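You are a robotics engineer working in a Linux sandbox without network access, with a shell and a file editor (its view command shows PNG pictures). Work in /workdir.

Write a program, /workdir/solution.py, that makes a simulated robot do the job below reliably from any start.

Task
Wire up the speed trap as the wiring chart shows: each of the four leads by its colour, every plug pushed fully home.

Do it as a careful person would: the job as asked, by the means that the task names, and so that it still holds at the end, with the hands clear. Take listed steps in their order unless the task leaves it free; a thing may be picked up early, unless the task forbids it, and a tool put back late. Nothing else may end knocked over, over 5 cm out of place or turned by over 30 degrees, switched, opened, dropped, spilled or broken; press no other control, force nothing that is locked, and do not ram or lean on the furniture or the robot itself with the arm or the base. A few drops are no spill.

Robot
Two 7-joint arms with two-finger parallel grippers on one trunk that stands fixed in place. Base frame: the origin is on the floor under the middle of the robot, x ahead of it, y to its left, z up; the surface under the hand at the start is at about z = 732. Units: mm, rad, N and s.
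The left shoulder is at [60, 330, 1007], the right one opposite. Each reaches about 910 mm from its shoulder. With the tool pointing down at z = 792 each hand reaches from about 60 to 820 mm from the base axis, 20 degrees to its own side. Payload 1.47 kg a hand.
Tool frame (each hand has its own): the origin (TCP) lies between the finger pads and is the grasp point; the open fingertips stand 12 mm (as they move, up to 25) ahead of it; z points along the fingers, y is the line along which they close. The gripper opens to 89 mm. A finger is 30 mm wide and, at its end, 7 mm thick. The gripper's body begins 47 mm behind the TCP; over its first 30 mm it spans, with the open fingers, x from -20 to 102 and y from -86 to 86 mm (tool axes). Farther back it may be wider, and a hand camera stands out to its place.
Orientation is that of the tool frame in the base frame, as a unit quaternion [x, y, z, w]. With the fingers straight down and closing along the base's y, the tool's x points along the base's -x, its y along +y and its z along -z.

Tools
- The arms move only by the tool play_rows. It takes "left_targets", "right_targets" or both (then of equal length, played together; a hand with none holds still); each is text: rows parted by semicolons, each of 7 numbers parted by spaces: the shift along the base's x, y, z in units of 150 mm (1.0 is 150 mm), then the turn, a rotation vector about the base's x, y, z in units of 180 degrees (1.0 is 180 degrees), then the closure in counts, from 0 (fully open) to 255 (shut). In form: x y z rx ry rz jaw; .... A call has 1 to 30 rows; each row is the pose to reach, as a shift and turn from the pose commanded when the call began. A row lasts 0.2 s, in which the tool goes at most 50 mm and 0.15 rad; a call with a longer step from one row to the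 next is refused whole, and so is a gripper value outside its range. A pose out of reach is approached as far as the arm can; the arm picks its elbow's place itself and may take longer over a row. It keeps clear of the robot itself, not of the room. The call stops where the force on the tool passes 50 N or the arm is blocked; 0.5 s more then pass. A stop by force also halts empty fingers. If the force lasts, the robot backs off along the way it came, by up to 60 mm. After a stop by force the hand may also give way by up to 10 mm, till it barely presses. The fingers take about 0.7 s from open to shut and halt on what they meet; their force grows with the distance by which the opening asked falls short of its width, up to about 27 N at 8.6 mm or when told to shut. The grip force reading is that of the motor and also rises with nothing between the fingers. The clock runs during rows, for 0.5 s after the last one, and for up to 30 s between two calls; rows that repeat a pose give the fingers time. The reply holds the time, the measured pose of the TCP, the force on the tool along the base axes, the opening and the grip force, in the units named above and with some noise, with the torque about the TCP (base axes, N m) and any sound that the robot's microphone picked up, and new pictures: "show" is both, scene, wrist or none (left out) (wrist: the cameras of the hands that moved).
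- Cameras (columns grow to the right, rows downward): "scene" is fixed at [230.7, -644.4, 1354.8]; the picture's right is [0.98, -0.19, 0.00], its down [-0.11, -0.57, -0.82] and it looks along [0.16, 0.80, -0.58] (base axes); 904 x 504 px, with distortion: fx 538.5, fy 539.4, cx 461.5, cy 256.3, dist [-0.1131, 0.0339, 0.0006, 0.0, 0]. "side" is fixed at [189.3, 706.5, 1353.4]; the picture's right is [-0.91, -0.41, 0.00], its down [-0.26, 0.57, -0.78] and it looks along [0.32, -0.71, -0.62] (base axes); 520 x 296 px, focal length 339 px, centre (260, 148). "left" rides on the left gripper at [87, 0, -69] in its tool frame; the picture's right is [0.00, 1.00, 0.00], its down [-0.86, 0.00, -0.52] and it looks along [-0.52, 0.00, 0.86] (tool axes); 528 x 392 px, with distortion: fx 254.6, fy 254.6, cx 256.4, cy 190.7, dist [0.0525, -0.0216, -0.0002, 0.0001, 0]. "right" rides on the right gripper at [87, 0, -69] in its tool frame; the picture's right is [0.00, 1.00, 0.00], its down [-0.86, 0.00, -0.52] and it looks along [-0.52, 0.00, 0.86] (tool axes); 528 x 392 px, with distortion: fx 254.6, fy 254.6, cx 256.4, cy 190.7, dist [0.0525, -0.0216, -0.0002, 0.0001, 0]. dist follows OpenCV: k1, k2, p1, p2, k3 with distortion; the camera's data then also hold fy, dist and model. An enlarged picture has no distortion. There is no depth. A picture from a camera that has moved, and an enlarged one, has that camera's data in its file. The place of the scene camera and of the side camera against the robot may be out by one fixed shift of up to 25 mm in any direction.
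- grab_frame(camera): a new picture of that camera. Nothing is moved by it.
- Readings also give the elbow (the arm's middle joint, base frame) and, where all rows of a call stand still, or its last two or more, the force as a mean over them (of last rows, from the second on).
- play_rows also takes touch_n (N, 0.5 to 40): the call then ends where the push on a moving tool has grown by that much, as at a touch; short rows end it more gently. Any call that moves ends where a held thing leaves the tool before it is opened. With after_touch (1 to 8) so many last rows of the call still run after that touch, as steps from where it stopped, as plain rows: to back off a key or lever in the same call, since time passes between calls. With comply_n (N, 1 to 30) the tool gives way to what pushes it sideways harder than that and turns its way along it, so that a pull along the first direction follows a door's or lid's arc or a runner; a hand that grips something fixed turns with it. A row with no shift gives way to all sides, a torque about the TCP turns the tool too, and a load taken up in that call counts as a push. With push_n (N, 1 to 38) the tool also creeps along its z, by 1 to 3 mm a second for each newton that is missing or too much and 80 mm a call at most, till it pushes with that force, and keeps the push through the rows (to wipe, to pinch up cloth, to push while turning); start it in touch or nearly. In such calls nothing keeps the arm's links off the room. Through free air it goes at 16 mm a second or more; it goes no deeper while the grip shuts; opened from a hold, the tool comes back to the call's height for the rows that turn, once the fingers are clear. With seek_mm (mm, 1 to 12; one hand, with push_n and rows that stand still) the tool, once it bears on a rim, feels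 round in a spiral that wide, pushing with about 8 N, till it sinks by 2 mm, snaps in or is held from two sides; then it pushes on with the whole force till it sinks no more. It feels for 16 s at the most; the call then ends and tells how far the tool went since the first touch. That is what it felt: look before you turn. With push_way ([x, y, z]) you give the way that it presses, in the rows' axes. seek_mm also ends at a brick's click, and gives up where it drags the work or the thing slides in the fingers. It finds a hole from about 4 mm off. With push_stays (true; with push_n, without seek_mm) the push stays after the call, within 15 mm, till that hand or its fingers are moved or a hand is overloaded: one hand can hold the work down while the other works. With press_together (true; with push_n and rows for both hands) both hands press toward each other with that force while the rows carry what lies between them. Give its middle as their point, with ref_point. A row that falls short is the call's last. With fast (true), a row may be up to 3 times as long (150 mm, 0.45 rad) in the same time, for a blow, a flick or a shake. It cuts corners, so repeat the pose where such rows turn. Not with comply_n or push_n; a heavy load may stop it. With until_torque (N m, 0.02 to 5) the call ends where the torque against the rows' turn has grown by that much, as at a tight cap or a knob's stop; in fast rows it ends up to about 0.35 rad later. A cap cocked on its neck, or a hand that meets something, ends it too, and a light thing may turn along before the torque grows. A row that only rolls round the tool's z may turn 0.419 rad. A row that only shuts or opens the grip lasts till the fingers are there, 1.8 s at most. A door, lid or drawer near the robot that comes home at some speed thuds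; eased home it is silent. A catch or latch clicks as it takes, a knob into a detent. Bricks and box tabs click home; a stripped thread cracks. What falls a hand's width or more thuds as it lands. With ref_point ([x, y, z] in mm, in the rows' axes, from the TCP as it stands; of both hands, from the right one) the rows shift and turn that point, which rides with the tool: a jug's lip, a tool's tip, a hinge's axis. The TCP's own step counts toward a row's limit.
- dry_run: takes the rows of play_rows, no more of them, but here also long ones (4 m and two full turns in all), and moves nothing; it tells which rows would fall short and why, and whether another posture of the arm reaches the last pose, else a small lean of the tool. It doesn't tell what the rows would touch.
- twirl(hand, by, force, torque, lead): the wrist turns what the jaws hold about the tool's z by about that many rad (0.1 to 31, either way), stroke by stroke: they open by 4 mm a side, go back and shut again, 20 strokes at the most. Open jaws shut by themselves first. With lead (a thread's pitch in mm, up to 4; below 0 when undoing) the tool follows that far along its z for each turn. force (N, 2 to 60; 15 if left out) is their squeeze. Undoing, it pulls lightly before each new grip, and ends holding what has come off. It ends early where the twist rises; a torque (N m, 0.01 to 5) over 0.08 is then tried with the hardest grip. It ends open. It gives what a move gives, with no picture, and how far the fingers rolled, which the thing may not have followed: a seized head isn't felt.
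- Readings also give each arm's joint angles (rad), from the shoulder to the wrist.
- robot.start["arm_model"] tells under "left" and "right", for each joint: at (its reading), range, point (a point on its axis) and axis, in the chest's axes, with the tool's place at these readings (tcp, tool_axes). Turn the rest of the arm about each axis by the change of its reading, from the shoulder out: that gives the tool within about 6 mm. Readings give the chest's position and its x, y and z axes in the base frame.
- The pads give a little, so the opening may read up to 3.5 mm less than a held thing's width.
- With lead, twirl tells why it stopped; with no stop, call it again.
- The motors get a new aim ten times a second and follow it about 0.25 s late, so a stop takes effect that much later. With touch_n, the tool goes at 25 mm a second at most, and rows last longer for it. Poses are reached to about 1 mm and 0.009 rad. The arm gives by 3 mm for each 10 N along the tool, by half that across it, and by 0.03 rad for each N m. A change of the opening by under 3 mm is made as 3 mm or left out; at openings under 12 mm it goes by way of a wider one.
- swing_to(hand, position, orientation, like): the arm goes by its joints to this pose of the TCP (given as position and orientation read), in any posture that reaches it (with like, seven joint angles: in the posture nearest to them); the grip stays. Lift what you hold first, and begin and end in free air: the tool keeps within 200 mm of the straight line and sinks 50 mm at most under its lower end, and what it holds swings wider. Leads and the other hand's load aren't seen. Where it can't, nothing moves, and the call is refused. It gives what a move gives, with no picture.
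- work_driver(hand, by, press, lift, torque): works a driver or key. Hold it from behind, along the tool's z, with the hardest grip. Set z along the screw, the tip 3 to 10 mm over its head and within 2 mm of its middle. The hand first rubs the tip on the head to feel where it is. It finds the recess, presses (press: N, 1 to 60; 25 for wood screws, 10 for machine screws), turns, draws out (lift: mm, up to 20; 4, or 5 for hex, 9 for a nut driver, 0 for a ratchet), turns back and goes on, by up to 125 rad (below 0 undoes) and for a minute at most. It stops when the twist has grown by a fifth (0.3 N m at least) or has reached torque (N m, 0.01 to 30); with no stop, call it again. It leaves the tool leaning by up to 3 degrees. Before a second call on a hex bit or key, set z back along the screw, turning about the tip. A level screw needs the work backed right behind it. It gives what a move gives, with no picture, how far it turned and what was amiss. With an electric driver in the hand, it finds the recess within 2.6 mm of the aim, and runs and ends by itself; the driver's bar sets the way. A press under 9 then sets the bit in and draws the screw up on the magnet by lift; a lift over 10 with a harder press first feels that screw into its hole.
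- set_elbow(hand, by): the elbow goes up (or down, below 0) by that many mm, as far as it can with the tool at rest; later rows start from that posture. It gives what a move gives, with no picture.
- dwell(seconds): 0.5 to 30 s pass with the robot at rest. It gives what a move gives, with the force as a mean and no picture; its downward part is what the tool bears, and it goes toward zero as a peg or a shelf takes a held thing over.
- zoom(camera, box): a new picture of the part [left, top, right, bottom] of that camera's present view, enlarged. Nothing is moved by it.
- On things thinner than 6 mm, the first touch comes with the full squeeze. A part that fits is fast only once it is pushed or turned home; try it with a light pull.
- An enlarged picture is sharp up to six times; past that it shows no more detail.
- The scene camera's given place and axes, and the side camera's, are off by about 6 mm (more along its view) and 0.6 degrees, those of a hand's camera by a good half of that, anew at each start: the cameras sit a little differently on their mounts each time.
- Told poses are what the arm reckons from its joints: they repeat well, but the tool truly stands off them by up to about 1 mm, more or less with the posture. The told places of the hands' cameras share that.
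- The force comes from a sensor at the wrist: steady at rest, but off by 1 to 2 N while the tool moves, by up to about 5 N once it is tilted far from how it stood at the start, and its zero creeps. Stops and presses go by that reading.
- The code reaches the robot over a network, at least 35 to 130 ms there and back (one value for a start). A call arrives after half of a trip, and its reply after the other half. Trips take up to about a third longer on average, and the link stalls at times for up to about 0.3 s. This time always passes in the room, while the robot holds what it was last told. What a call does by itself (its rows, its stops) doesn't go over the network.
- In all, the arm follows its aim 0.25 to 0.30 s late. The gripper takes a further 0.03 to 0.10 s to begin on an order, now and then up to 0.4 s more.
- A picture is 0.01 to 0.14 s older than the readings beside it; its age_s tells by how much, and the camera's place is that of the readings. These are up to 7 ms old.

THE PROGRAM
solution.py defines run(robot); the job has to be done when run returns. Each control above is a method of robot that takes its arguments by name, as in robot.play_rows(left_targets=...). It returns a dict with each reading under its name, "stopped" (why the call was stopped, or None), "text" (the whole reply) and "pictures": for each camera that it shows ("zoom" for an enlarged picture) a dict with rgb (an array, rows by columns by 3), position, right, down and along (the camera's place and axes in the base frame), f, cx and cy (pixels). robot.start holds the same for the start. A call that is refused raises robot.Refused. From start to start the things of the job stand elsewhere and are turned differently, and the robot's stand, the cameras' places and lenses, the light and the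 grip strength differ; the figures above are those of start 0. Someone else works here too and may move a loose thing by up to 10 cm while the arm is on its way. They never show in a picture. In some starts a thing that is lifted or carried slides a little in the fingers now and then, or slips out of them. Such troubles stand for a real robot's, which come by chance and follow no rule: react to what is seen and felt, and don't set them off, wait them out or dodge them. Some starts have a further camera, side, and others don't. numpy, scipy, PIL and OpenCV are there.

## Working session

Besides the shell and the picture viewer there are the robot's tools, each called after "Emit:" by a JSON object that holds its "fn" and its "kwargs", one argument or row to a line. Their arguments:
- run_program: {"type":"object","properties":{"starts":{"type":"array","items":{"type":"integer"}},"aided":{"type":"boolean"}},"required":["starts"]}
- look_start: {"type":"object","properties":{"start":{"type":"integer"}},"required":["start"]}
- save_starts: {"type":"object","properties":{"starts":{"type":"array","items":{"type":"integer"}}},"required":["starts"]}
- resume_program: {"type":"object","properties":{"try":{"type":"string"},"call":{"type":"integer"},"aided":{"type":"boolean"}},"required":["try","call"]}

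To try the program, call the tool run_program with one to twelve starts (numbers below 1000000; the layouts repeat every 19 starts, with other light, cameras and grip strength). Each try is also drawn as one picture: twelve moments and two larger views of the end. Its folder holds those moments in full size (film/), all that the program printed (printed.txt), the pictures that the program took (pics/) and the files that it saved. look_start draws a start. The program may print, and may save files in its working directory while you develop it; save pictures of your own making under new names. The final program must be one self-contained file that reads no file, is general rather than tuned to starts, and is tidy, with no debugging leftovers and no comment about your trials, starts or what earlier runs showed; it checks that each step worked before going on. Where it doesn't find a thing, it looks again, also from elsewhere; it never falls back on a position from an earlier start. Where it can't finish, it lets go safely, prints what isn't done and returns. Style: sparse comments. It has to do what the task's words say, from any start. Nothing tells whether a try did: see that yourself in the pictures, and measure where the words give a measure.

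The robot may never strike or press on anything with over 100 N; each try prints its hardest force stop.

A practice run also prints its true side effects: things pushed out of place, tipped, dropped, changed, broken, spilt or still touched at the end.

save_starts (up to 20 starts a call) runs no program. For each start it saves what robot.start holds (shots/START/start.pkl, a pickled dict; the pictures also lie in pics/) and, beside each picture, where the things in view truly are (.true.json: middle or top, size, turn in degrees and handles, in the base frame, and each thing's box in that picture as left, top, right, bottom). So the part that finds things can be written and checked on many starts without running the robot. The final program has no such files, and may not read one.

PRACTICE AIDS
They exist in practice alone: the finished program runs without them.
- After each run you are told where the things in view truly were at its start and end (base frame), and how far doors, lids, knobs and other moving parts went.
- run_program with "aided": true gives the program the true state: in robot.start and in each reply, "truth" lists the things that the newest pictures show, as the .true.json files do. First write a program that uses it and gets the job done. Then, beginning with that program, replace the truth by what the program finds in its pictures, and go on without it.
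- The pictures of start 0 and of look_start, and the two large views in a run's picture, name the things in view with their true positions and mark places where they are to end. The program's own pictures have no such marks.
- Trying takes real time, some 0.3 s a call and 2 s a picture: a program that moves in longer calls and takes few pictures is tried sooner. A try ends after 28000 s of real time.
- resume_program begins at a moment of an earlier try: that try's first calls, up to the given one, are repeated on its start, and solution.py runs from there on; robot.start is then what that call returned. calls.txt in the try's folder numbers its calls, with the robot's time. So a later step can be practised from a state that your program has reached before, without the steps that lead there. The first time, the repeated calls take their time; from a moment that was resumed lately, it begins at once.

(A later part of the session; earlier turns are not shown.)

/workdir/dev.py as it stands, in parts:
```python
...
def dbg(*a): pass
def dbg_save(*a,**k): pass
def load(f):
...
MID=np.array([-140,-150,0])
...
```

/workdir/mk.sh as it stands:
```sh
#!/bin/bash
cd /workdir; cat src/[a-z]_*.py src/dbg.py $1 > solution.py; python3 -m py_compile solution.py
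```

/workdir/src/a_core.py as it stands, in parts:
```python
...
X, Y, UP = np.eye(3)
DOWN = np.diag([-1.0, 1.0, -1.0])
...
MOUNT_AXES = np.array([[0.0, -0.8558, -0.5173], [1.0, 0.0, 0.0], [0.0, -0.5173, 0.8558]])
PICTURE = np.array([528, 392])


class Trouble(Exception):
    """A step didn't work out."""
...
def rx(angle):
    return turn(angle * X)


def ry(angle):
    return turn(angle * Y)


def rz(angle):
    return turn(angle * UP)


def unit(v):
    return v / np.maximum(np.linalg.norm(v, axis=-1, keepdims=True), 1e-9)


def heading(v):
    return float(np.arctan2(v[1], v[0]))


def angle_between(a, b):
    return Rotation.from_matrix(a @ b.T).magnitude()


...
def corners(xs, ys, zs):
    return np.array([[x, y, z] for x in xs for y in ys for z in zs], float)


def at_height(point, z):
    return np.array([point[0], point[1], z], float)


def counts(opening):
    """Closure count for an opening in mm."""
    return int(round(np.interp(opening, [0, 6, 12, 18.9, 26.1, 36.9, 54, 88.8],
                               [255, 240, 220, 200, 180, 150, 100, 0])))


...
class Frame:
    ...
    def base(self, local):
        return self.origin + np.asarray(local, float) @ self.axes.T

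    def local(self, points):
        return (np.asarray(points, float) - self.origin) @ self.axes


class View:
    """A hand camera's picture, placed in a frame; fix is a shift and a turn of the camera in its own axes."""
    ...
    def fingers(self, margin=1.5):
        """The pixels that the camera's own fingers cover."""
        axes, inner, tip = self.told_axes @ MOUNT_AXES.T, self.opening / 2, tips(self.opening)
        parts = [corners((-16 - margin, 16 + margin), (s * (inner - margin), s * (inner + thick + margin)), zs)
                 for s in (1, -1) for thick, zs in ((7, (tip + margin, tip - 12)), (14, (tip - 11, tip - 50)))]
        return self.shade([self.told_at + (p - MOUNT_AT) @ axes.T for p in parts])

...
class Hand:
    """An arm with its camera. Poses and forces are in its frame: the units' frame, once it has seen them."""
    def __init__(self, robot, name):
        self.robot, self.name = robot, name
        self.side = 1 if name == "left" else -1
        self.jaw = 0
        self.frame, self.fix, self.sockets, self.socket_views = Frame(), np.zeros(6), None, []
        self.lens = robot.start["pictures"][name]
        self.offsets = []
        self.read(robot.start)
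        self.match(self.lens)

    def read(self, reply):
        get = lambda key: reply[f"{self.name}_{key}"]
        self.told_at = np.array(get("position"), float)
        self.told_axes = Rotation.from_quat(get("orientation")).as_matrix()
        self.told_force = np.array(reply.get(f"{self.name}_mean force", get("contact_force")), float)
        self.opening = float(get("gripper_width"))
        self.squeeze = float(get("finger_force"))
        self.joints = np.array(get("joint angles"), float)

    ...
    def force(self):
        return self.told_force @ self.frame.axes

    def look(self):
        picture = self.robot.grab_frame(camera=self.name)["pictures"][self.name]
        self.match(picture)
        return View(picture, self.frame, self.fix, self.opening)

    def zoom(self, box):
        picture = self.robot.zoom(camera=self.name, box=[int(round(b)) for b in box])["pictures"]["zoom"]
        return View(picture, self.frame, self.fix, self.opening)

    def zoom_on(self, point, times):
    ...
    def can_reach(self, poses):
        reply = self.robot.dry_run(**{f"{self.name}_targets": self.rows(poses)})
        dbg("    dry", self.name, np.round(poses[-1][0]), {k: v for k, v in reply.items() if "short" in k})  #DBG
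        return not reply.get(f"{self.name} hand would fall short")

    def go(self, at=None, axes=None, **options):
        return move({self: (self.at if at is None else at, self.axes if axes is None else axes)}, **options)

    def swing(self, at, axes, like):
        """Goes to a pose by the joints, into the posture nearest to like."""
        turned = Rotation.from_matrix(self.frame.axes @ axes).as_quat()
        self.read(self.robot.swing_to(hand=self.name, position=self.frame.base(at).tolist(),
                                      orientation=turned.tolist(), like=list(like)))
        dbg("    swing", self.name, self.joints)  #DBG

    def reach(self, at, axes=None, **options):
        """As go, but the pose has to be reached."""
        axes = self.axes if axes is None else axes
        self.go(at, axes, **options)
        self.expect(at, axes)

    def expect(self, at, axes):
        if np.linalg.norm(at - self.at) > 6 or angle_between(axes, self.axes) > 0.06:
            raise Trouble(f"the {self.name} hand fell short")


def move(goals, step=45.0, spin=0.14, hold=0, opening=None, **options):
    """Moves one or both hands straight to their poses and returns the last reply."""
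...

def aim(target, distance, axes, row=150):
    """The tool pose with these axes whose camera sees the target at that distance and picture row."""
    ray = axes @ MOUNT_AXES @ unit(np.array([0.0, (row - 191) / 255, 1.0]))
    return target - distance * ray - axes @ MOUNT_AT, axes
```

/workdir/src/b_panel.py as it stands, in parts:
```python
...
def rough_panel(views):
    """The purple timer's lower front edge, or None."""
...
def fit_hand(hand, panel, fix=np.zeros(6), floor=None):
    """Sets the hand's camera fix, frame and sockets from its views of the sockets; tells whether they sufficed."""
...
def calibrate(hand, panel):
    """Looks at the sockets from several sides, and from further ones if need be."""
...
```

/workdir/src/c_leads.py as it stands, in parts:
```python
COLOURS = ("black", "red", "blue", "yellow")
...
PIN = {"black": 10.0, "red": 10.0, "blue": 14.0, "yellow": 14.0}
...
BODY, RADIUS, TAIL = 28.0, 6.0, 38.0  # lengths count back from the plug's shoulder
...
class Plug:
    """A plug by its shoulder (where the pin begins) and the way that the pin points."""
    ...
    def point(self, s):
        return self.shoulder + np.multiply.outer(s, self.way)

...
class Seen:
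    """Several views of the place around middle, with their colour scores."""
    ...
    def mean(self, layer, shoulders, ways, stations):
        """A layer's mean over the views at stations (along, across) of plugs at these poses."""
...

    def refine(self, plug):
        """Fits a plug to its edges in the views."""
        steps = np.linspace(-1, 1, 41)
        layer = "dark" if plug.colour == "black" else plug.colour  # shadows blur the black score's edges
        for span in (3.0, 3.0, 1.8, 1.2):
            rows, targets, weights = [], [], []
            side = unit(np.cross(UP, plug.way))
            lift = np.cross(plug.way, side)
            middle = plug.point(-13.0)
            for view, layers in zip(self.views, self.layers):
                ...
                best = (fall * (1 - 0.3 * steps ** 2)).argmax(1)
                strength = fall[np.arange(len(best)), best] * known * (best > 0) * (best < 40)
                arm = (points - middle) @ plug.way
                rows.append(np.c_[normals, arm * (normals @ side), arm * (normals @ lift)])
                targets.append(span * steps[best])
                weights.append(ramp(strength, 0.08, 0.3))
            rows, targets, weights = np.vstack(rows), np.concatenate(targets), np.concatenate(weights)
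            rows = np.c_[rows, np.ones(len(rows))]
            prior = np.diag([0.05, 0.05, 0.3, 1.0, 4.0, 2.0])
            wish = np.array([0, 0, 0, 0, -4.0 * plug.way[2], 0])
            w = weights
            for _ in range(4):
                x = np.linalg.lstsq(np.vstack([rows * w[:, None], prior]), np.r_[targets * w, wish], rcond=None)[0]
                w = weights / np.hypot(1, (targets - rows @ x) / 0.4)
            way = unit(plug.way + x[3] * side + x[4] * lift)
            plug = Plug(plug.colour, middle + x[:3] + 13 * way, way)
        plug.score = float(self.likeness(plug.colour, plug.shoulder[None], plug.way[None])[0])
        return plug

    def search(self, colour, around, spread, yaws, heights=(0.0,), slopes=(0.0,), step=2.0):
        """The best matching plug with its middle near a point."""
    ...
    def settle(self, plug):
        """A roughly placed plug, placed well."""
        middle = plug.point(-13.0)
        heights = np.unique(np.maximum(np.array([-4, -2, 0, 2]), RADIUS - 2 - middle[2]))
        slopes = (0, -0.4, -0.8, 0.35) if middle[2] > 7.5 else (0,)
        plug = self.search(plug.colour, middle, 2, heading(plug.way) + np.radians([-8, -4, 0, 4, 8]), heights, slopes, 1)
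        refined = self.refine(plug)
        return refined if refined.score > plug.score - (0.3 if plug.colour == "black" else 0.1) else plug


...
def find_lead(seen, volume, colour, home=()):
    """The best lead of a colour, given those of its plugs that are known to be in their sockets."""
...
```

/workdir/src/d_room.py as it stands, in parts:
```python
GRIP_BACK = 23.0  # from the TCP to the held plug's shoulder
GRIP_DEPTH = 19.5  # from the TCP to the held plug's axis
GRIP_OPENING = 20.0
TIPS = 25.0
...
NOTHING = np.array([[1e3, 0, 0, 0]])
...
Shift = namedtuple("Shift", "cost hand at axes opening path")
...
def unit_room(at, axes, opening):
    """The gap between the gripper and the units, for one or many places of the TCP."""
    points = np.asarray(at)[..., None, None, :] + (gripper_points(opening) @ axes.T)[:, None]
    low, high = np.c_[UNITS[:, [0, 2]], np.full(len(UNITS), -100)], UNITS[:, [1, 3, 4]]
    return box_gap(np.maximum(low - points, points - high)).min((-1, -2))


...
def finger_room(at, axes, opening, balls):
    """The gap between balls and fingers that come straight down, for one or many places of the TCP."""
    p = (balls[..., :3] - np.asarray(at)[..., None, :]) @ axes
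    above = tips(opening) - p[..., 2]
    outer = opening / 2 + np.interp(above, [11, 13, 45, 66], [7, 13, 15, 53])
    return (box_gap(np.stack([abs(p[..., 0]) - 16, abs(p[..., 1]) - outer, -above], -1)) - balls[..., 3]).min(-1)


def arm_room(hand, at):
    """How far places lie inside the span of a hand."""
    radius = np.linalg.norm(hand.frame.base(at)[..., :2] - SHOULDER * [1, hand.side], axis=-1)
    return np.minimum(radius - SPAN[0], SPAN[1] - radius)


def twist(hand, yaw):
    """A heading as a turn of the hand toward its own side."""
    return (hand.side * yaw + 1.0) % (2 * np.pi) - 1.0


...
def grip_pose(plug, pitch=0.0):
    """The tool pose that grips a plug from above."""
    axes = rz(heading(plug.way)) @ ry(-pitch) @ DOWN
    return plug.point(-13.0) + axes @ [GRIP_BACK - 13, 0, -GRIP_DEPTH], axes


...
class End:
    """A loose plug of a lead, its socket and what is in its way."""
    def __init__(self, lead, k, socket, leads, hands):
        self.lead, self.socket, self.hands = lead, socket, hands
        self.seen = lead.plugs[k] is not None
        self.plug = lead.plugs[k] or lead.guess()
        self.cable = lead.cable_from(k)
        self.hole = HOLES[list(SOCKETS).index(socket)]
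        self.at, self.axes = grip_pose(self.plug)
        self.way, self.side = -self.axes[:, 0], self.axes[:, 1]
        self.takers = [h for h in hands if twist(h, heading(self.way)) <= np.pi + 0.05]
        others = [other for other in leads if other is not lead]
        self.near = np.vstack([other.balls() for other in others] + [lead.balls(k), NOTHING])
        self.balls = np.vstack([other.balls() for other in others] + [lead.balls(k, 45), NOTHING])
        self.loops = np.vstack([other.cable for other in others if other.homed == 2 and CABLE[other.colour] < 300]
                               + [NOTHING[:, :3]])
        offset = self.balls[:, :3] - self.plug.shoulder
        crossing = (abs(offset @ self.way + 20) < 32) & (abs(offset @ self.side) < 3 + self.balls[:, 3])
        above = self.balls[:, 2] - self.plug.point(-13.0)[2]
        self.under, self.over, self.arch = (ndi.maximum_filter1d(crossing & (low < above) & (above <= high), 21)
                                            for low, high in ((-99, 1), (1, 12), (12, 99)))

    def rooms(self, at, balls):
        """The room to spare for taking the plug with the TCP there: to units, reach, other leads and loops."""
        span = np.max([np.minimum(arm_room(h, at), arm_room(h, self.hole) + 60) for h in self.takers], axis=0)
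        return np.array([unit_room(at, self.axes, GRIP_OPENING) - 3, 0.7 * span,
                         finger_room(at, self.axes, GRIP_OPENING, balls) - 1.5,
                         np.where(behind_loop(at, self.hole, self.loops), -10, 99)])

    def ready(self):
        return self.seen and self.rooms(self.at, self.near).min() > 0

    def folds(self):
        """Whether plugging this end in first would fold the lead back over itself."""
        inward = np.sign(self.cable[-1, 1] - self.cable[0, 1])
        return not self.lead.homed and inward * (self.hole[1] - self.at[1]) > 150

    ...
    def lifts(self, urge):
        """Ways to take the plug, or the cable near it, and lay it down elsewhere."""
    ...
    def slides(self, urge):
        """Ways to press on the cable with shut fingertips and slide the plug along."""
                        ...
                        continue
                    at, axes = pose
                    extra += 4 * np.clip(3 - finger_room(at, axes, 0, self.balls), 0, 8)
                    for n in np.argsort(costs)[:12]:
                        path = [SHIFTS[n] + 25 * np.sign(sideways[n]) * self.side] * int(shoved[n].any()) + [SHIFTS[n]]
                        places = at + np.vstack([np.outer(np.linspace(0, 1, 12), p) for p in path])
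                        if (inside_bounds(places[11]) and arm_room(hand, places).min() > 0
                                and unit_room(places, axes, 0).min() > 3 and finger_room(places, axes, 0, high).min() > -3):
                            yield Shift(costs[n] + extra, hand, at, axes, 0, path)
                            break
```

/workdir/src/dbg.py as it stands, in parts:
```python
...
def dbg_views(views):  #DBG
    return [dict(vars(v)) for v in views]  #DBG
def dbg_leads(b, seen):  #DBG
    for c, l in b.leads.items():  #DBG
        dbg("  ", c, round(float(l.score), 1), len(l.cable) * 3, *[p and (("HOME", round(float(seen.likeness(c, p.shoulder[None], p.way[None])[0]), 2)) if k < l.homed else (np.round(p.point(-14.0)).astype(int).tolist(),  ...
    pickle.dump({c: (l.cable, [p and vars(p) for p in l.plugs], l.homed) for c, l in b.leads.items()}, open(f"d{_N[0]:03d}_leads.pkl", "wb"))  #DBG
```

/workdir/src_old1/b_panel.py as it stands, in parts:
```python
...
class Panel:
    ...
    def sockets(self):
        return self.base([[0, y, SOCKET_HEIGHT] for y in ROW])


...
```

View /workdir/v/a.png

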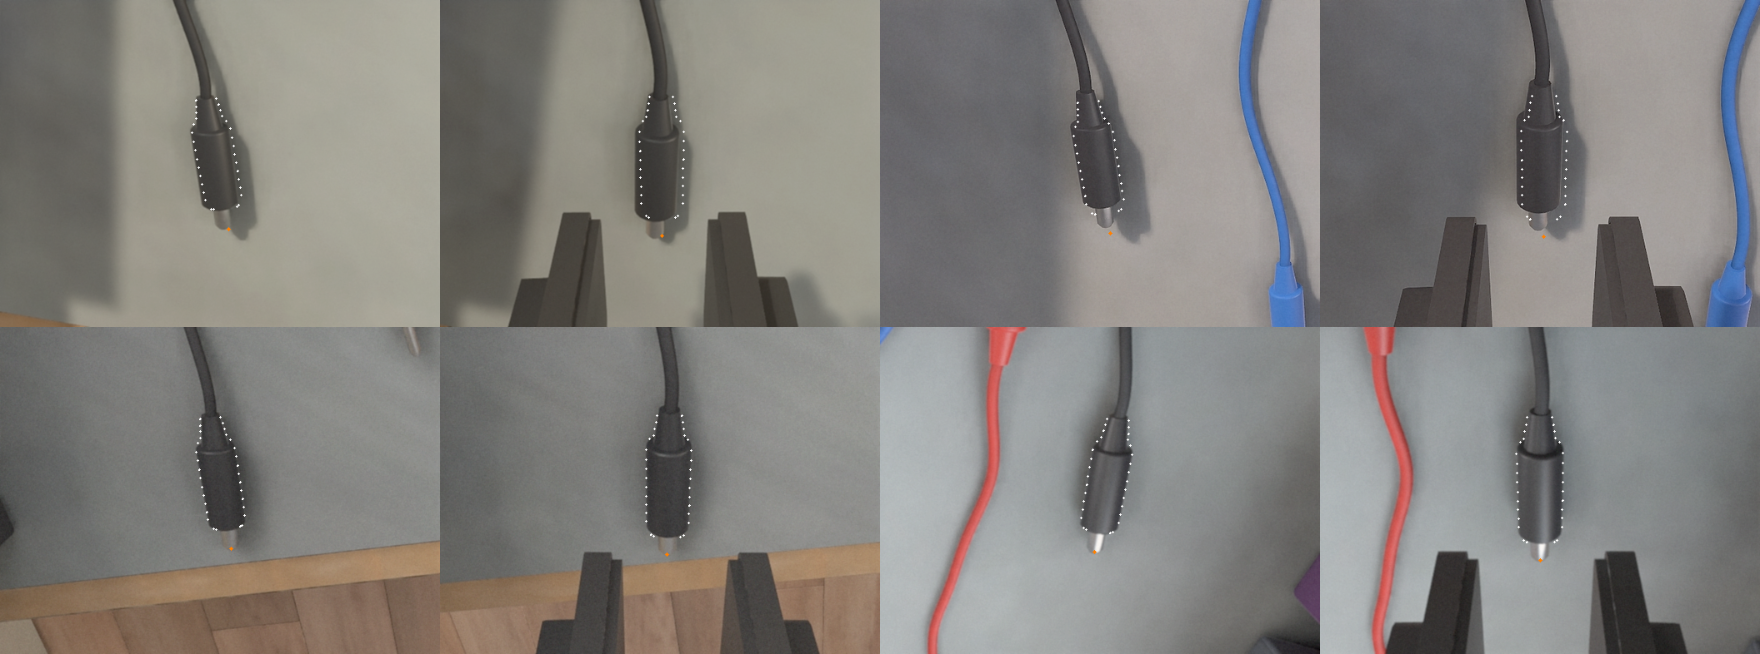

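```bash
cd /workdir && python3 - <<'EOF'
p='src/c_leads.py'; s=open(p).read()
s=s.replace('''    def refine(self, plug):
        """Fits a plug to its edges in the views."""''','''    def refine(self, plug, level=None):
        """Fits a plug to its edges in the views; level, if given, is the height at which it lies."""''')
s=s.replace('''            prior = np.diag([0.05, 0.05, 0.3, 1.0, 4.0, 2.0])
            wish = np.array([0, 0, 0, 0, -4.0 * plug.way[2], 0])
''','''            prior = np.diag([0.05, 0.05, 0.3 if level is None else 5.0, 1.0, 4.0, 2.0])
            wish = prior @ [0, 0, 0 if level is None else level - middle[2], 0, -plug.way[2], 0]
''')
s=s.replace('''        return refined if refined.score > plug.score - (0.3 if plug.colour == "black" else 0.1) else plug
''','''        if refined.score < plug.score * (0.55 if plug.colour == "black" else 0.88):
            return plug
        refined.score = max(refined.score, plug.score)
        return refined
''')
open(p,'w').write(s)

p='src/a_core.py'; s=open(p).read()
s=s.replace('''    def swing(self, at, axes, like):
        """Goes to a pose by the joints, into the posture nearest to like."""
        turned = Rotation.from_matrix(self.frame.axes @ axes).as_quat()
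        self.read(self.robot.swing_to(hand=self.name, position=self.frame.base(at).tolist(),
                                      orientation=turned.tolist(), like=list(like)))
        dbg("    swing", self.name, self.joints)  #DBG
''','''    def swing(self, at, axes, like):
        """Goes to a pose by the joints, into the posture nearest to like; tells whether there was a way."""
        turned = Rotation.from_matrix(self.frame.axes @ axes).as_quat()
        try:
            self.read(self.robot.swing_to(hand=self.name, position=self.frame.base(at).tolist(),
                                          orientation=turned.tolist(), like=list(like)))
        except self.robot.Refused:
            dbg("    swing refused", self.name, self.joints)  #DBG
            return False
        dbg("    swing", self.name, self.joints)  #DBG
        return True

    def relax(self):
        """Gives way until nothing pushes on the tool any more."""
        for _ in range(5):
            if np.linalg.norm(self.force) < 2:
                break
            self.go(self.at + GIVE * self.force)
''')
s=s.replace('''PICTURE = np.array([528, 392])
''','''PICTURE = np.array([528, 392])
GIVE = np.array([0.42, 0.3, 0.25])  # how far the arm yields to a push, in mm/N
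''')
s=s.replace('''        self.offsets = []
''','''        self.offsets, self.zero = [], np.zeros(3)
''')
s=s.replace('''        return self.told_force @ self.frame.axes
''','''        return (self.told_force - self.zero) @ self.frame.axes

    def tare(self):
        self.zero = self.told_force
''')
s=s.replace('''np.array(reply.get(f"{self.name}_mean force", get("contact_force")), float)''','''np.array(get("contact_force"), float)''')
s=s.replace('''def aim(target''','''def heard_snap(reply):
    return any("snap" in line for line in reply["text"].splitlines() if line.startswith("heard"))


def aim(target''')
open(p,'w').write(s)

p='src/d_room.py'; s=open(p).read()
s=s.replace('''        self.loops = np.vstack(''','''        self.fixed = np.vstack([other.balls() for other in others if other.homed == 2] + [NOTHING])
        self.loops = np.vstack(''')
s=s.replace('''                            yield Shift(costs[n] + extra, hand, at, axes, 0, path)
''','''                            tugs = finger_room(places, axes, 0, self.fixed).min() < 0
                            yield Shift(costs[n] + extra + 40 * tugs, hand, at, axes, 0, path)
''')
open(p,'w').write(s)
EOF
cat > src/e_bench.py <<'EOF'


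WIRING = {"black": ("battery OUT", "timer POWER"), "red": ("timer COIL", "trap COIL"),
          "yellow": ("timer START", "trap GATE A"), "blue": ("timer STOP", "trap GATE B")}
COLOUR_OF = {socket: colour for colour, pair in WIRING.items() for socket in pair}
# From the short loops outward, so that no loose plug ends up under a finished lead.
STAGE = {"battery OUT": 0, "timer POWER": 0, "trap COIL": 1, "timer COIL": 1,
         "trap GATE A": 2, "trap GATE B": 2, "timer STOP": 3, "timer START": 4}
HOVER = 165.0  # TCP height at which the fingers clear the units
CARRY = 85.0
SNAG = 5.0  # a push of so many newtons on a hand that moves through the air means that a cable is caught
HELD = np.array([GRIP_BACK, 0, -GRIP_DEPTH])  # from the TCP to the shoulder of a plug held toward its socket
PARKED = (0.2, -0.77, -0.43, 2.47, -0.3, 1.4, -2.8)  # joint angles with the elbow up and room to turn either way
MOST_EFFORT = 16  # shifts and setbacks for one plug before it is given up
# Camera places for a survey: how far back from the units, and how far out to the side.
VANTAGES = (((290, 10), (150, 90), (60, -20)), ((240, 70), (180, -20), (80, 60)), ((270, -20), (200, 110), (110, 20)))


class Blocked(Trouble):
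    """A plug can't be taken where it lies."""


def camera_pose(place, target, row):
    """The tool pose whose camera stands at place and has the target in that row of its picture."""
    sight = target - place
    axes = (rx(np.arctan2(sight[1], np.hypot(sight[0], sight[2])))
            @ ry(0.544 + np.arctan((row - 191) / 255) - np.arctan2(sight[0], -sight[2])) @ DOWN)
    return aim(target, np.linalg.norm(sight), axes, row)


def in_socket(socket):
    return Plug(COLOUR_OF[socket], [0, SOCKETS[socket], SOCKET_HEIGHT], X, 1.0)


def pin_showing(seen, socket):
    """How far a plug stands out of its socket, by the step at the back of its body; None if there is no plug."""
    plug = in_socket(socket)
    stations = np.array([(-BODY + s, y) for s in (1.2, 3, -1.2, -3) for y in (-5, 5)]
                        + [(-BODY + s, y) for s in (4, 9) for y in (-4.8, 4.8, -7.3, 7.3)])
    weights = np.r_[[1 / 4] * 4, [-1 / 4] * 4, [1 / 4, 1 / 4, -1 / 4, -1 / 4] * 2]
    out, aside = (a.ravel() for a in np.meshgrid(np.arange(-2, 15, 0.25), np.arange(-3.5, 3.6, 0.5)))
    shoulders = plug.shoulder + np.c_[-out, aside, 0 * out]
    scores = seen.mean(plug.colour, shoulders, np.tile(X, (len(out), 1)), stations) @ weights
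    edge = scores > 0.97 * scores.max()
    dbg("  seat", socket, [round(out[edge].mean(), 1), round(aside[edge].mean(), 1)], round(scores.max(), 2)) if edge.any() else 0  #DBG
    return out[edge].mean() if scores.max() > 0.8 else None


class Bench:
    """The two hands and what is known of the leads."""

    def __init__(self, robot):
        self.robot = robot
        self.hands = [Hand(robot, "left"), Hand(robot, "right")]
        self.leads = {}
        self.home = set()
        self.blocked = set()
        self.setbacks = dict.fromkeys(STAGE, 0)
        self.shifted = {socket: [] for socket in STAGE}
        self.put_back = None

    def park(self, *hands):
        """Takes hands up and aside, and undoes the drift of their elbows."""
        poses = {h: (h.frame.local([320, h.side * 440, 1020]), h.frame.axes.T @ rz(0.4 * h.side) @ DOWN)
                 for h in hands or self.hands}
        away = {h: pose for h, pose in poses.items() if np.linalg.norm(pose[0] - h.at) > 10}
        if away:
            move(away)
        for hand, (at, axes) in poses.items():
            for offset in (0 * X, 30 * UP, 30 * X):
                if abs(hand.joints - PARKED).max() < 0.5 or hand.swing(at + offset, axes, PARKED):
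                    break

    def approach(self, hand, at, axes, opening):
        for _ in range(2):
            if angle_between(axes, hand.axes) > 2.4:
                hand.go(axes=rz(1.5 * hand.side) @ hand.axes)
        hand.reach(at, axes, hold=1, opening=opening)

    def find_units(self):
        rough = rough_panel([View(h.lens) for h in self.hands])
        for x, y in ((330, 200), (400, 130), (300, 280)):
            if rough is None:
                move({h: (np.array([x, h.side * y, 1080]), ry(-0.2) @ DOWN) for h in self.hands}, hold=2, opening=89)
                rough = rough_panel([h.look() for h in self.hands])
        if rough is None:
            raise Trouble("the timer isn't seen")
        for hand, other in (self.hands, self.hands[::-1]):
            self.park(other)
            calibrate(hand, rough)
        self.survey()
        for hand in self.hands:
            self.park()
            self.feel_table(hand)

    def feel_table(self, hand):
        """Touches the table where it is bare, to tie the camera's heights to the fingertips."""
        places = corners(np.arange(-220, -70, 10), np.arange(-330, 160, 10), [TIPS])
        balls = np.vstack([lead.balls() for lead in self.leads.values()] + [NOTHING])
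        room = np.min([finger_room(places, DOWN, GRIP_OPENING, balls), arm_room(hand, places)], axis=0)
        at = places[np.argmax(np.minimum(room, 25) - 0.01 * abs(places[:, 1] + 80 - 110 * hand.side))]
        hand.go(at + 80 * UP, DOWN, hold=1, opening=GRIP_OPENING)
        hand.go(at + 14 * UP, DOWN, step=25, hold=1)
        touched = hand.go(at - 8 * UP, DOWN, step=2, touch_n=2.5)["stopped"]
        floor = hand.frame.base(hand.at)[2] - TIPS - 0.2
        dbg("FELT", hand.name, np.round(at), round(hand.at[2] - TIPS, 1), round(floor, 1))  #DBG
        hand.go(at + 175 * UP)
        if touched and abs(floor - hand.frame.origin[2]) < 6:
            fit_hand(hand, hand.frame, hand.fix, floor)

    def survey(self, vantage=0):
        """Finds all leads anew."""
        views = []
        for back, aside in VANTAGES[vantage % len(VANTAGES)]:
            goals = {}
            for hand in self.hands:
                y = -150 + hand.side * 150
                goals[hand] = camera_pose(np.array([-back, y + hand.side * aside, 345]), np.array([-140, y, 0]), 120)
            move(goals, hold=2, opening=89)
            views += [hand.zoom([76, 0, 436, 270]) for hand in self.hands]
        dbg_save("survey", views=dbg_views(views), home=self.home, frames=[vars(h.frame) for h in self.hands])  #DBG
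        seen = Seen(views, np.array([-140, -150, 0]))
        for socket in STAGE:
            plug = in_socket(socket)
            likeness = seen.likeness(plug.colour, plug.shoulder[None], X[None])[0]
            dbg("TROUBLE not home any more", socket) if socket in self.home and likeness < 0.15 else 0  #DBG
            dbg("  empty", socket, round(likeness, 2)) if socket not in self.home and likeness > 0.1 else 0  #DBG
            if likeness < 0.15:
                self.home.discard(socket)
            elif likeness > 0.5:
                self.home.add(socket)
        volume = seen.volume()
        leads = {c: find_lead(seen, volume[..., k], c, [in_socket(s) for s in WIRING[c] if s in self.home])
                 for k, c in enumerate(COLOURS)}
        self.leads = {c: lead for c, lead in leads.items() if lead}
        dbg_leads(self, seen)  #DBG

    def look_for_leads(self, vantage):
        """Surveys the table, and does so again from elsewhere if a plug isn't seen."""
        for k in range(len(VANTAGES)):
            self.survey(vantage + k)
            if len(self.leads) == len(COLOURS) and all(all(lead.plugs) for lead in self.leads.values()):
                return
            if k and len(self.leads) == len(COLOURS):
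                return

    def end_for(self, socket):
        """The loose end that is to go into a socket, or None if its lead isn't seen."""
        lead = self.leads.get(COLOUR_OF[socket])
        if lead is None:
            return None
        side = 1 if WIRING[lead.colour][0] == socket else -1
        k = 1 if lead.homed else int(side * (lead.cable[-1, 1] - lead.cable[0, 1]) > 0)
        return End(lead, k, socket, self.leads.values(), self.hands)

    def hand_for(self, end):
        """A hand that can take the plug to its socket, or None."""
        over = at_height(end.at, HOVER)
        for hand in sorted(end.takers, key=lambda h: -twist(h, heading(end.way))):
            halfway = rz(hand.side * twist(hand, heading(end.way)) / 2) @ DOWN
            poses = [(over, halfway), (over, end.axes), (end.at, end.axes), (end.hole - HELD, DOWN)]
            if arm_room(hand, end.at) > 0 and hand.can_reach(poses):
                return hand
        return None

    def close_look(self, hand, end):
        """The plug, measured again from close by; the hand ends over it."""
        middle = end.plug.point(-13.0)
        side = end.side * (1 if end.side[:2] @ (np.array([-120, -100]) - middle[:2]) > 0 else -1)
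        self.approach(hand, at_height(end.at, HOVER) + 75 * side, end.axes, GRIP_OPENING)
        views = [hand.zoom_on(middle, 3.5)]
        hand.reach(at_height(end.at, max(CARRY, end.at[2] + 45)), end.axes, hold=2)
        views.append(hand.zoom_on(middle, 3))
        dbg_save("close", views=dbg_views(views), plug=vars(end.plug))  #DBG
        seen = Seen(views, middle)
        colour, yaws = end.plug.colour, heading(end.way) + np.radians(np.arange(-9, 10, 3))
        plug = seen.settle(seen.search(colour, middle, 4, yaws, slopes=[end.plug.way[2]], step=1))
        dbg("  close", np.round(plug.point(-13.0) - middle, 1), np.round(plug.point(-13.0), 1), np.round(plug.way, 2), round(plug.score, 2))  #DBG
        if plug.score < (0.45 if colour == "black" else 0.7):
            raise Trouble(f"the {colour} plug isn't where it was")
        if RADIUS < plug.point(-13.0)[2] < 10 and abs(plug.way[2]) < 0.13:
            return seen.refine(plug, level=RADIUS)
        return plug

    def grasp(self, hand, at, axes, slack):
        """Comes down to a grip, no more than slack short of it, and shuts the fingers."""
        lying = at[2] < TIPS + 3.5
        hand.reach(at + 14 * UP, axes, step=25, hold=1)
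        hand.go(at_height(at, TIPS - 4) if lying else at, axes, step=2, touch_n=2.5)
        dbg("  touch", round(hand.at[2] - TIPS, 1), np.round(hand.at - at, 1))  #DBG
        if hand.at[2] > max(at[2], TIPS + 0.5) + slack:
            raise Blocked("something lies under the fingers")
        if lying:
            hand.go(hand.at + 0.5 * UP)
        hand.tare()
        self.put_back = hand.at, hand.axes
        hand.go(hold=3, opening=0)

    def pick(self, hand, end):
        plug = self.close_look(hand, end)
        pitch = np.arcsin(plug.way[2])
        at, axes = grip_pose(plug, pitch if abs(pitch) > 0.13 else 0.0)
        if unit_room(at, axes, GRIP_OPENING) < 2:
            raise Blocked("the plug is too near the units")
        self.grasp(hand, at, axes, 2.0)
        if hand.opening > 13:
            raise Blocked("the fingers caught more than the plug")
        self.check_grip(hand)

    def check_grip(self, hand):
        if not 10.5 < hand.opening < 13.5:
            raise Trouble("the plug isn't between the fingers")

    def carry(self, hand, at, axes, hold=0):
        stopped = hand.go(at, axes, step=10, spin=0.1, hold=hold, touch_n=SNAG)["stopped"]
        self.check_grip(hand)
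        if stopped:
            raise Blocked("the cable is caught")
        hand.expect(at, axes)

    def bring(self, hand, socket):
        """Carries the held plug to its socket and feels its pin into the hole."""
        before = hand.sockets[socket] - HELD - (PIN[COLOUR_OF[socket]] + 6) * X + UP  # a push makes the hand sag
        self.carry(hand, at_height(hand.at, CARRY), hand.axes)
        self.carry(hand, at_height(before - 15 * X, CARRY), DOWN)
        self.carry(hand, before, DOWN, hold=2)
        view = hand.zoom_on(before + HELD - 6 * X, 4)  #DBG
        dbg_save("held", views=dbg_views([view]), pose=(hand.at, hand.axes), colour=COLOUR_OF[socket])  #DBG
        hand.tare()
        hand.go(before + 13 * X, DOWN, step=1.5, touch_n=2.5)
        dbg("  contact", np.round(hand.at - hand.sockets[socket] + HELD, 1))  #DBG
        reply = hand.go(hold=9, push_n=5, seek_mm=4, push_way=hand.frame.axes[:, 0].tolist())
        dbg("  pushed", np.round(hand.at - hand.sockets[socket] + HELD, 1), round(angle_between(hand.axes, DOWN), 2))  #DBG
        return heard_snap(reply)

    def press(self, hand, socket):
        """Pushes the held plug straight on, giving way to the sides; tells whether it snapped in."""
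        for _ in range(18):
            if hand.force[0] < -26 or hand.at[0] > hand.sockets[socket][0] - 17:
                break
            if heard_snap(hand.go(hand.at + np.r_[2.0, np.clip(0.7 * GIVE * hand.force, -1, 1)[1:]])):
                return True
            dbg("     F", np.round(hand.force, 1), np.round(hand.at - hand.sockets[socket] + HELD, 1))  #DBG
        return False

    def seat(self, hand, socket, snapped=False):
        """Pushes the held plug home and lets go of it, or else draws it out again."""
        snapped = snapped or self.press(hand, socket)
        if snapped:
            hand.go(hand.at + np.clip(0.4 * (hand.force[0] + 15), 0, 4) * X)
        dbg("  pushed", np.round(hand.at - hand.sockets[socket] + HELD, 1), np.round(hand.force), "snap" if snapped else "")  #DBG
        hand.relax()
        if not snapped:
            hand.go(hand.at - 24 * X, step=4)
            raise Trouble("the plug didn't go home")
        self.home.add(socket)
        hand.go(hold=2, opening=GRIP_OPENING)
        hand.go(hand.at + 30 * UP - 3 * X, step=10)

    def lay_down(self, hand):
        at, axes = self.put_back
        if np.linalg.norm(hand.at - at) > 10:
            hand.go(at_height(hand.at, CARRY), step=10, touch_n=SNAG)
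            caught = hand.go(at_height(at, CARRY), axes, step=10, spin=0.1, touch_n=SNAG)["stopped"]
            dbg("  caught", 0, 0) if caught else 0  #DBG
            hand.go(at_height(hand.at, at[2]) if caught else at, step=5, touch_n=3)
        hand.relax()
        hand.go(hold=2, opening=max(hand.opening + 8, 14))

    def let_go(self, hand):
        """Lays down what the hand holds, and lifts the hand clear without taking a cable along."""
        if hand.jaw == counts(0) and hand.opening > 0.8:
            self.lay_down(hand)
        for _ in range(4):
            if hand.at[2] > 170 or not hand.go(at_height(hand.at, 180), step=10, touch_n=SNAG - 1)["stopped"]:
                return
            dbg("TROUBLE hooked", np.round(hand.force, 1))  #DBG
            toward = unit(hand.force * [1, 1, 0]) * 12
            hand.go(at_height(hand.at + toward, max(hand.at[2] - 30, TIPS + 12)), step=5, touch_n=SNAG)
            hand.go(hold=2, opening=max(hand.opening + 6, 16))
        hand.go(at_height(hand.at, 180), step=10)

    def plug_in(self, hand, end):
        try:
            self.pick(hand, end)
            if np.linalg.norm(hand.at + HELD + 6 * X - hand.sockets[end.socket]) < 8:
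                self.put_back = np.array([-110, hand.at[1], TIPS + 1]), DOWN
                self.seat(hand, end.socket)
            else:
                self.seat(hand, end.socket, self.bring(hand, end.socket))
        finally:
            self.let_go(hand)

    def reseat(self, hand, socket, gap):
        """Grips a plug that stands out of its socket and pushes it home."""
        at = hand.sockets[socket] - HELD - gap * X
        self.park()
        self.approach(hand, at_height(at, HOVER), DOWN, GRIP_OPENING)
        try:
            self.grasp(hand, at, DOWN, 2.0)
            self.check_grip(hand)
            self.home.discard(socket)
            self.put_back = np.array([-110, at[1], TIPS + 1]), DOWN
            self.seat(hand, socket)
        finally:
            self.let_go(hand)

    def free(self, end):
        """Moves a plug to a place where it can be gripped."""
        tried = self.shifted[end.socket]
        urge = self.setbacks[end.socket] + max(len(tried) - 1, 0)

        def cost(new):
            alike = [old for old in tried[-3:] if bool(old.opening) == bool(new.opening)]
            return new.cost + sum(5 + 12 * (np.linalg.norm(old.at - new.at) < 12) for old in alike)

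        for shift in sorted([*end.lifts(urge), *end.slides(urge)], key=cost)[:12]:
            places = [at_height(shift.at, HOVER), shift.at] + [shift.at + step for step in shift.path]
            if shift.cost < 1e3 and shift.hand.can_reach([(place, shift.axes) for place in places]):
                dbg("LIFT" if shift.opening else "SLIDE", end.socket, shift.hand.name, round(shift.cost), shift.opening, np.round(shift.at), np.round(shift.path).tolist())  #DBG
                tried.append(shift)
                self.blocked.discard(end.socket)
                self.approach(shift.hand, places[0], shift.axes, shift.opening)
                try:
                    return self.lift(shift) if shift.opening else self.drag(shift)
                finally:
                    self.let_go(shift.hand)
        raise Trouble(f"there is no way to free the {end.plug.colour} plug")

    def lift(self, shift):
        hand = shift.hand
        self.grasp(hand, shift.at, shift.axes, 4.5)
        dbg("  held", hand.opening, 0)  #DBG
        if not 0.8 < hand.opening < shift.opening - 6.5:
            raise Trouble("the fingers didn't close on the lead")
        self.put_back = shift.at + shift.path[0], shift.axes

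    def drag(self, shift):
        hand, at, axes = shift.hand, shift.at, shift.axes
        hand.reach(at + 22 * UP, axes, step=30, hold=1)
        hand.tare()
        hand.go(at - 6 * UP, axes, step=2.5, touch_n=2.5)
        dbg("  touch", round(hand.at[2] - at[2], 1))  #DBG
        if hand.at[2] > at[2] + 6:
            raise Trouble("the fingertips didn't land on the cable")
        for step in shift.path:
            if hand.go(at_height(at + step, hand.at[2]), axes, step=5, push_n=4, touch_n=SNAG + 1, hold=1)["stopped"]:
                hand.relax()
                raise Trouble("the cable is caught")

    def effort(self, socket):
        return self.setbacks[socket] + len(self.shifted[socket])

    def open_sockets(self):
        return [s for s in STAGE if s not in self.home and self.effort(s) < MOST_EFFORT]

    def choose(self):
        """The next end to see to, and the hand that can plug it in (None if it has to be freed first)."""
        ends = [end for end in map(self.end_for, self.open_sockets()) if end]
        if not ends:
            for socket in self.open_sockets():
                self.setbacks[socket] += MOST_EFFORT // 2
            raise Trouble("no loose lead is seen")
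        rank = {end: STAGE[end.socket] + self.effort(end.socket) // 6 + 0.5 * end.folds() for end in ends}
        ends = sorted((e for e in ends if rank[e] == min(rank.values())), key=lambda e: self.effort(e.socket))
        for end in ends:
            dbg("  room", end.socket, np.round(end.rooms(end.at, end.near)), end.socket in self.blocked)  #DBG
            if end.ready() and end.socket not in self.blocked:
                hand = self.hand_for(end)
                if hand:
                    return end, hand
                self.setbacks[end.socket] += 1
        return ends[0], None

    def step(self):
        """Plugs one end in, or makes room for that."""
        self.park()
        end, hand = self.choose()
        try:
            if hand:
                dbg("PLUG", end.socket, hand.name)  #DBG
                self.plug_in(hand, end)
            else:
                self.free(end)
        except (Trouble, self.robot.Refused) as trouble:
            self.setbacks[end.socket] += 1
            if hand and (isinstance(trouble, Blocked) or self.setbacks[end.socket] % 2 == 0):
                self.blocked.add(end.socket)
            raise

    def plug_all(self):
        vantage = 0
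        for _ in range(len(STAGE) * MOST_EFFORT):
            if not self.open_sockets():
                break
            self.look_for_leads(vantage)
            try:
                self.step()
            except (Trouble, self.robot.Refused) as trouble:
                print(f"Trying again: {trouble}.")
                dbg("TROUBLE", trouble)  #DBG
                vantage += 1
            else:
                vantage = 0

    def gaps(self):
        """How far each plug stands out of its socket as seen from above, and the hand that saw it."""
        gaps = {}
        for hand, groups in zip(self.hands, (((158, 84), (0, -42)), ((-240, -320), (-84, -165)))):
            self.park()
            for group in groups:
                hand.go(np.array([45, np.mean(group), 185]), DOWN, hold=2, opening=89)
                for socket in (s for s in STAGE if SOCKETS[s] in group):
                    back = in_socket(socket).point(-BODY)
                    view = hand.zoom_on(back, 4)
                    dbg_save("seat", views=dbg_views([view]), socket=socket)  #DBG
                    gaps[socket] = pin_showing(Seen([view], back), socket), hand
        return gaps

    def wire_up(self):
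        """Does the job; returns the sockets that have no plug fully home in them."""
        self.find_units()
        for rounds_left in (2, 1, 0):
            self.plug_all()
            faults = {s: (gap, hand) for s, (gap, hand) in self.gaps().items() if gap is None or gap > 2.5}
            if not faults or not rounds_left:
                return list(faults)
            for socket, (gap, hand) in faults.items():
                dbg("RESEAT", socket, gap)  #DBG
                try:
                    if gap is None:
                        self.home.discard(socket)
                    else:
                        self.reseat(hand, socket, gap)
                except Trouble as trouble:
                    print(f"Trying again: {trouble}.")


def run(robot):
    bench = Bench(robot)
    try:
        undone = bench.wire_up()
    except (Trouble, robot.Refused) as trouble:
        print(f"Giving up: {trouble}.")
        undone = [socket for socket in STAGE if socket not in bench.home]
    for hand in bench.hands:
        bench.let_go(hand)
    bench.park()
    for socket in undone:
        print(f"Not done: the {COLOUR_OF[socket]} plug isn't home in {socket}.")
    if not undone:
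        print("All four leads are plugged in.")
EOF
./mk.sh; python3 - <<'EOF'
exec(open('dev.py').read())
# likeness of empty / filled sockets in saved surveys, and seat scores
import collections
E=collections.defaultdict(list); H=collections.defaultdict(list)
for f in sorted(glob.glob('runs/015_start*/d*_survey.pkl'))[::3]:
    d=load(f); seen=Seen(d['views'],MID)
    for s in STAGE:
        p=in_socket(s); l=seen.likeness(p.colour,p.shoulder[None],X[None])[0]
        (H if s in d['home'] else E)[p.colour].append((round(float(l),2),f[9:-11]))
for c in COLOURS: print(c,'empty',sorted(E[c])[-3:],'home',sorted(H[c])[:3])
EOF
```

```text
black empty [(0.02, 'start17/d001'), (0.02, 'start5/d010'), (0.04, 'start18/d007')] home [(0.43, 'start16/d048'), (0.43, 'start16/d053'), (0.44, 'start16/d023')]
red empty [(0.01, 'start9/d010'), (0.01, 'start9/d017'), (0.04, 'start17/d001')] home [(0.73, 'start9/d024'), (0.73, 'start9/d031'), (0.74, 'start13/d016')]
blue empty [(0.01, 'start18/d002'), (0.01, 'start18/d007'), (0.02, 'start18/d014')] home [(0.83, 'start9/d024'), (0.84, 'start9/d031'), (0.86, 'start1/d027')]
yellow empty [(0.0, 'start9/d024'), (0.0, 'start9/d024'), (0.0, 'start9/d031')] home [(0.81, 'start1/d020'), (0.81, 'start1/d027'), (0.85, 'start13/d023')]
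```

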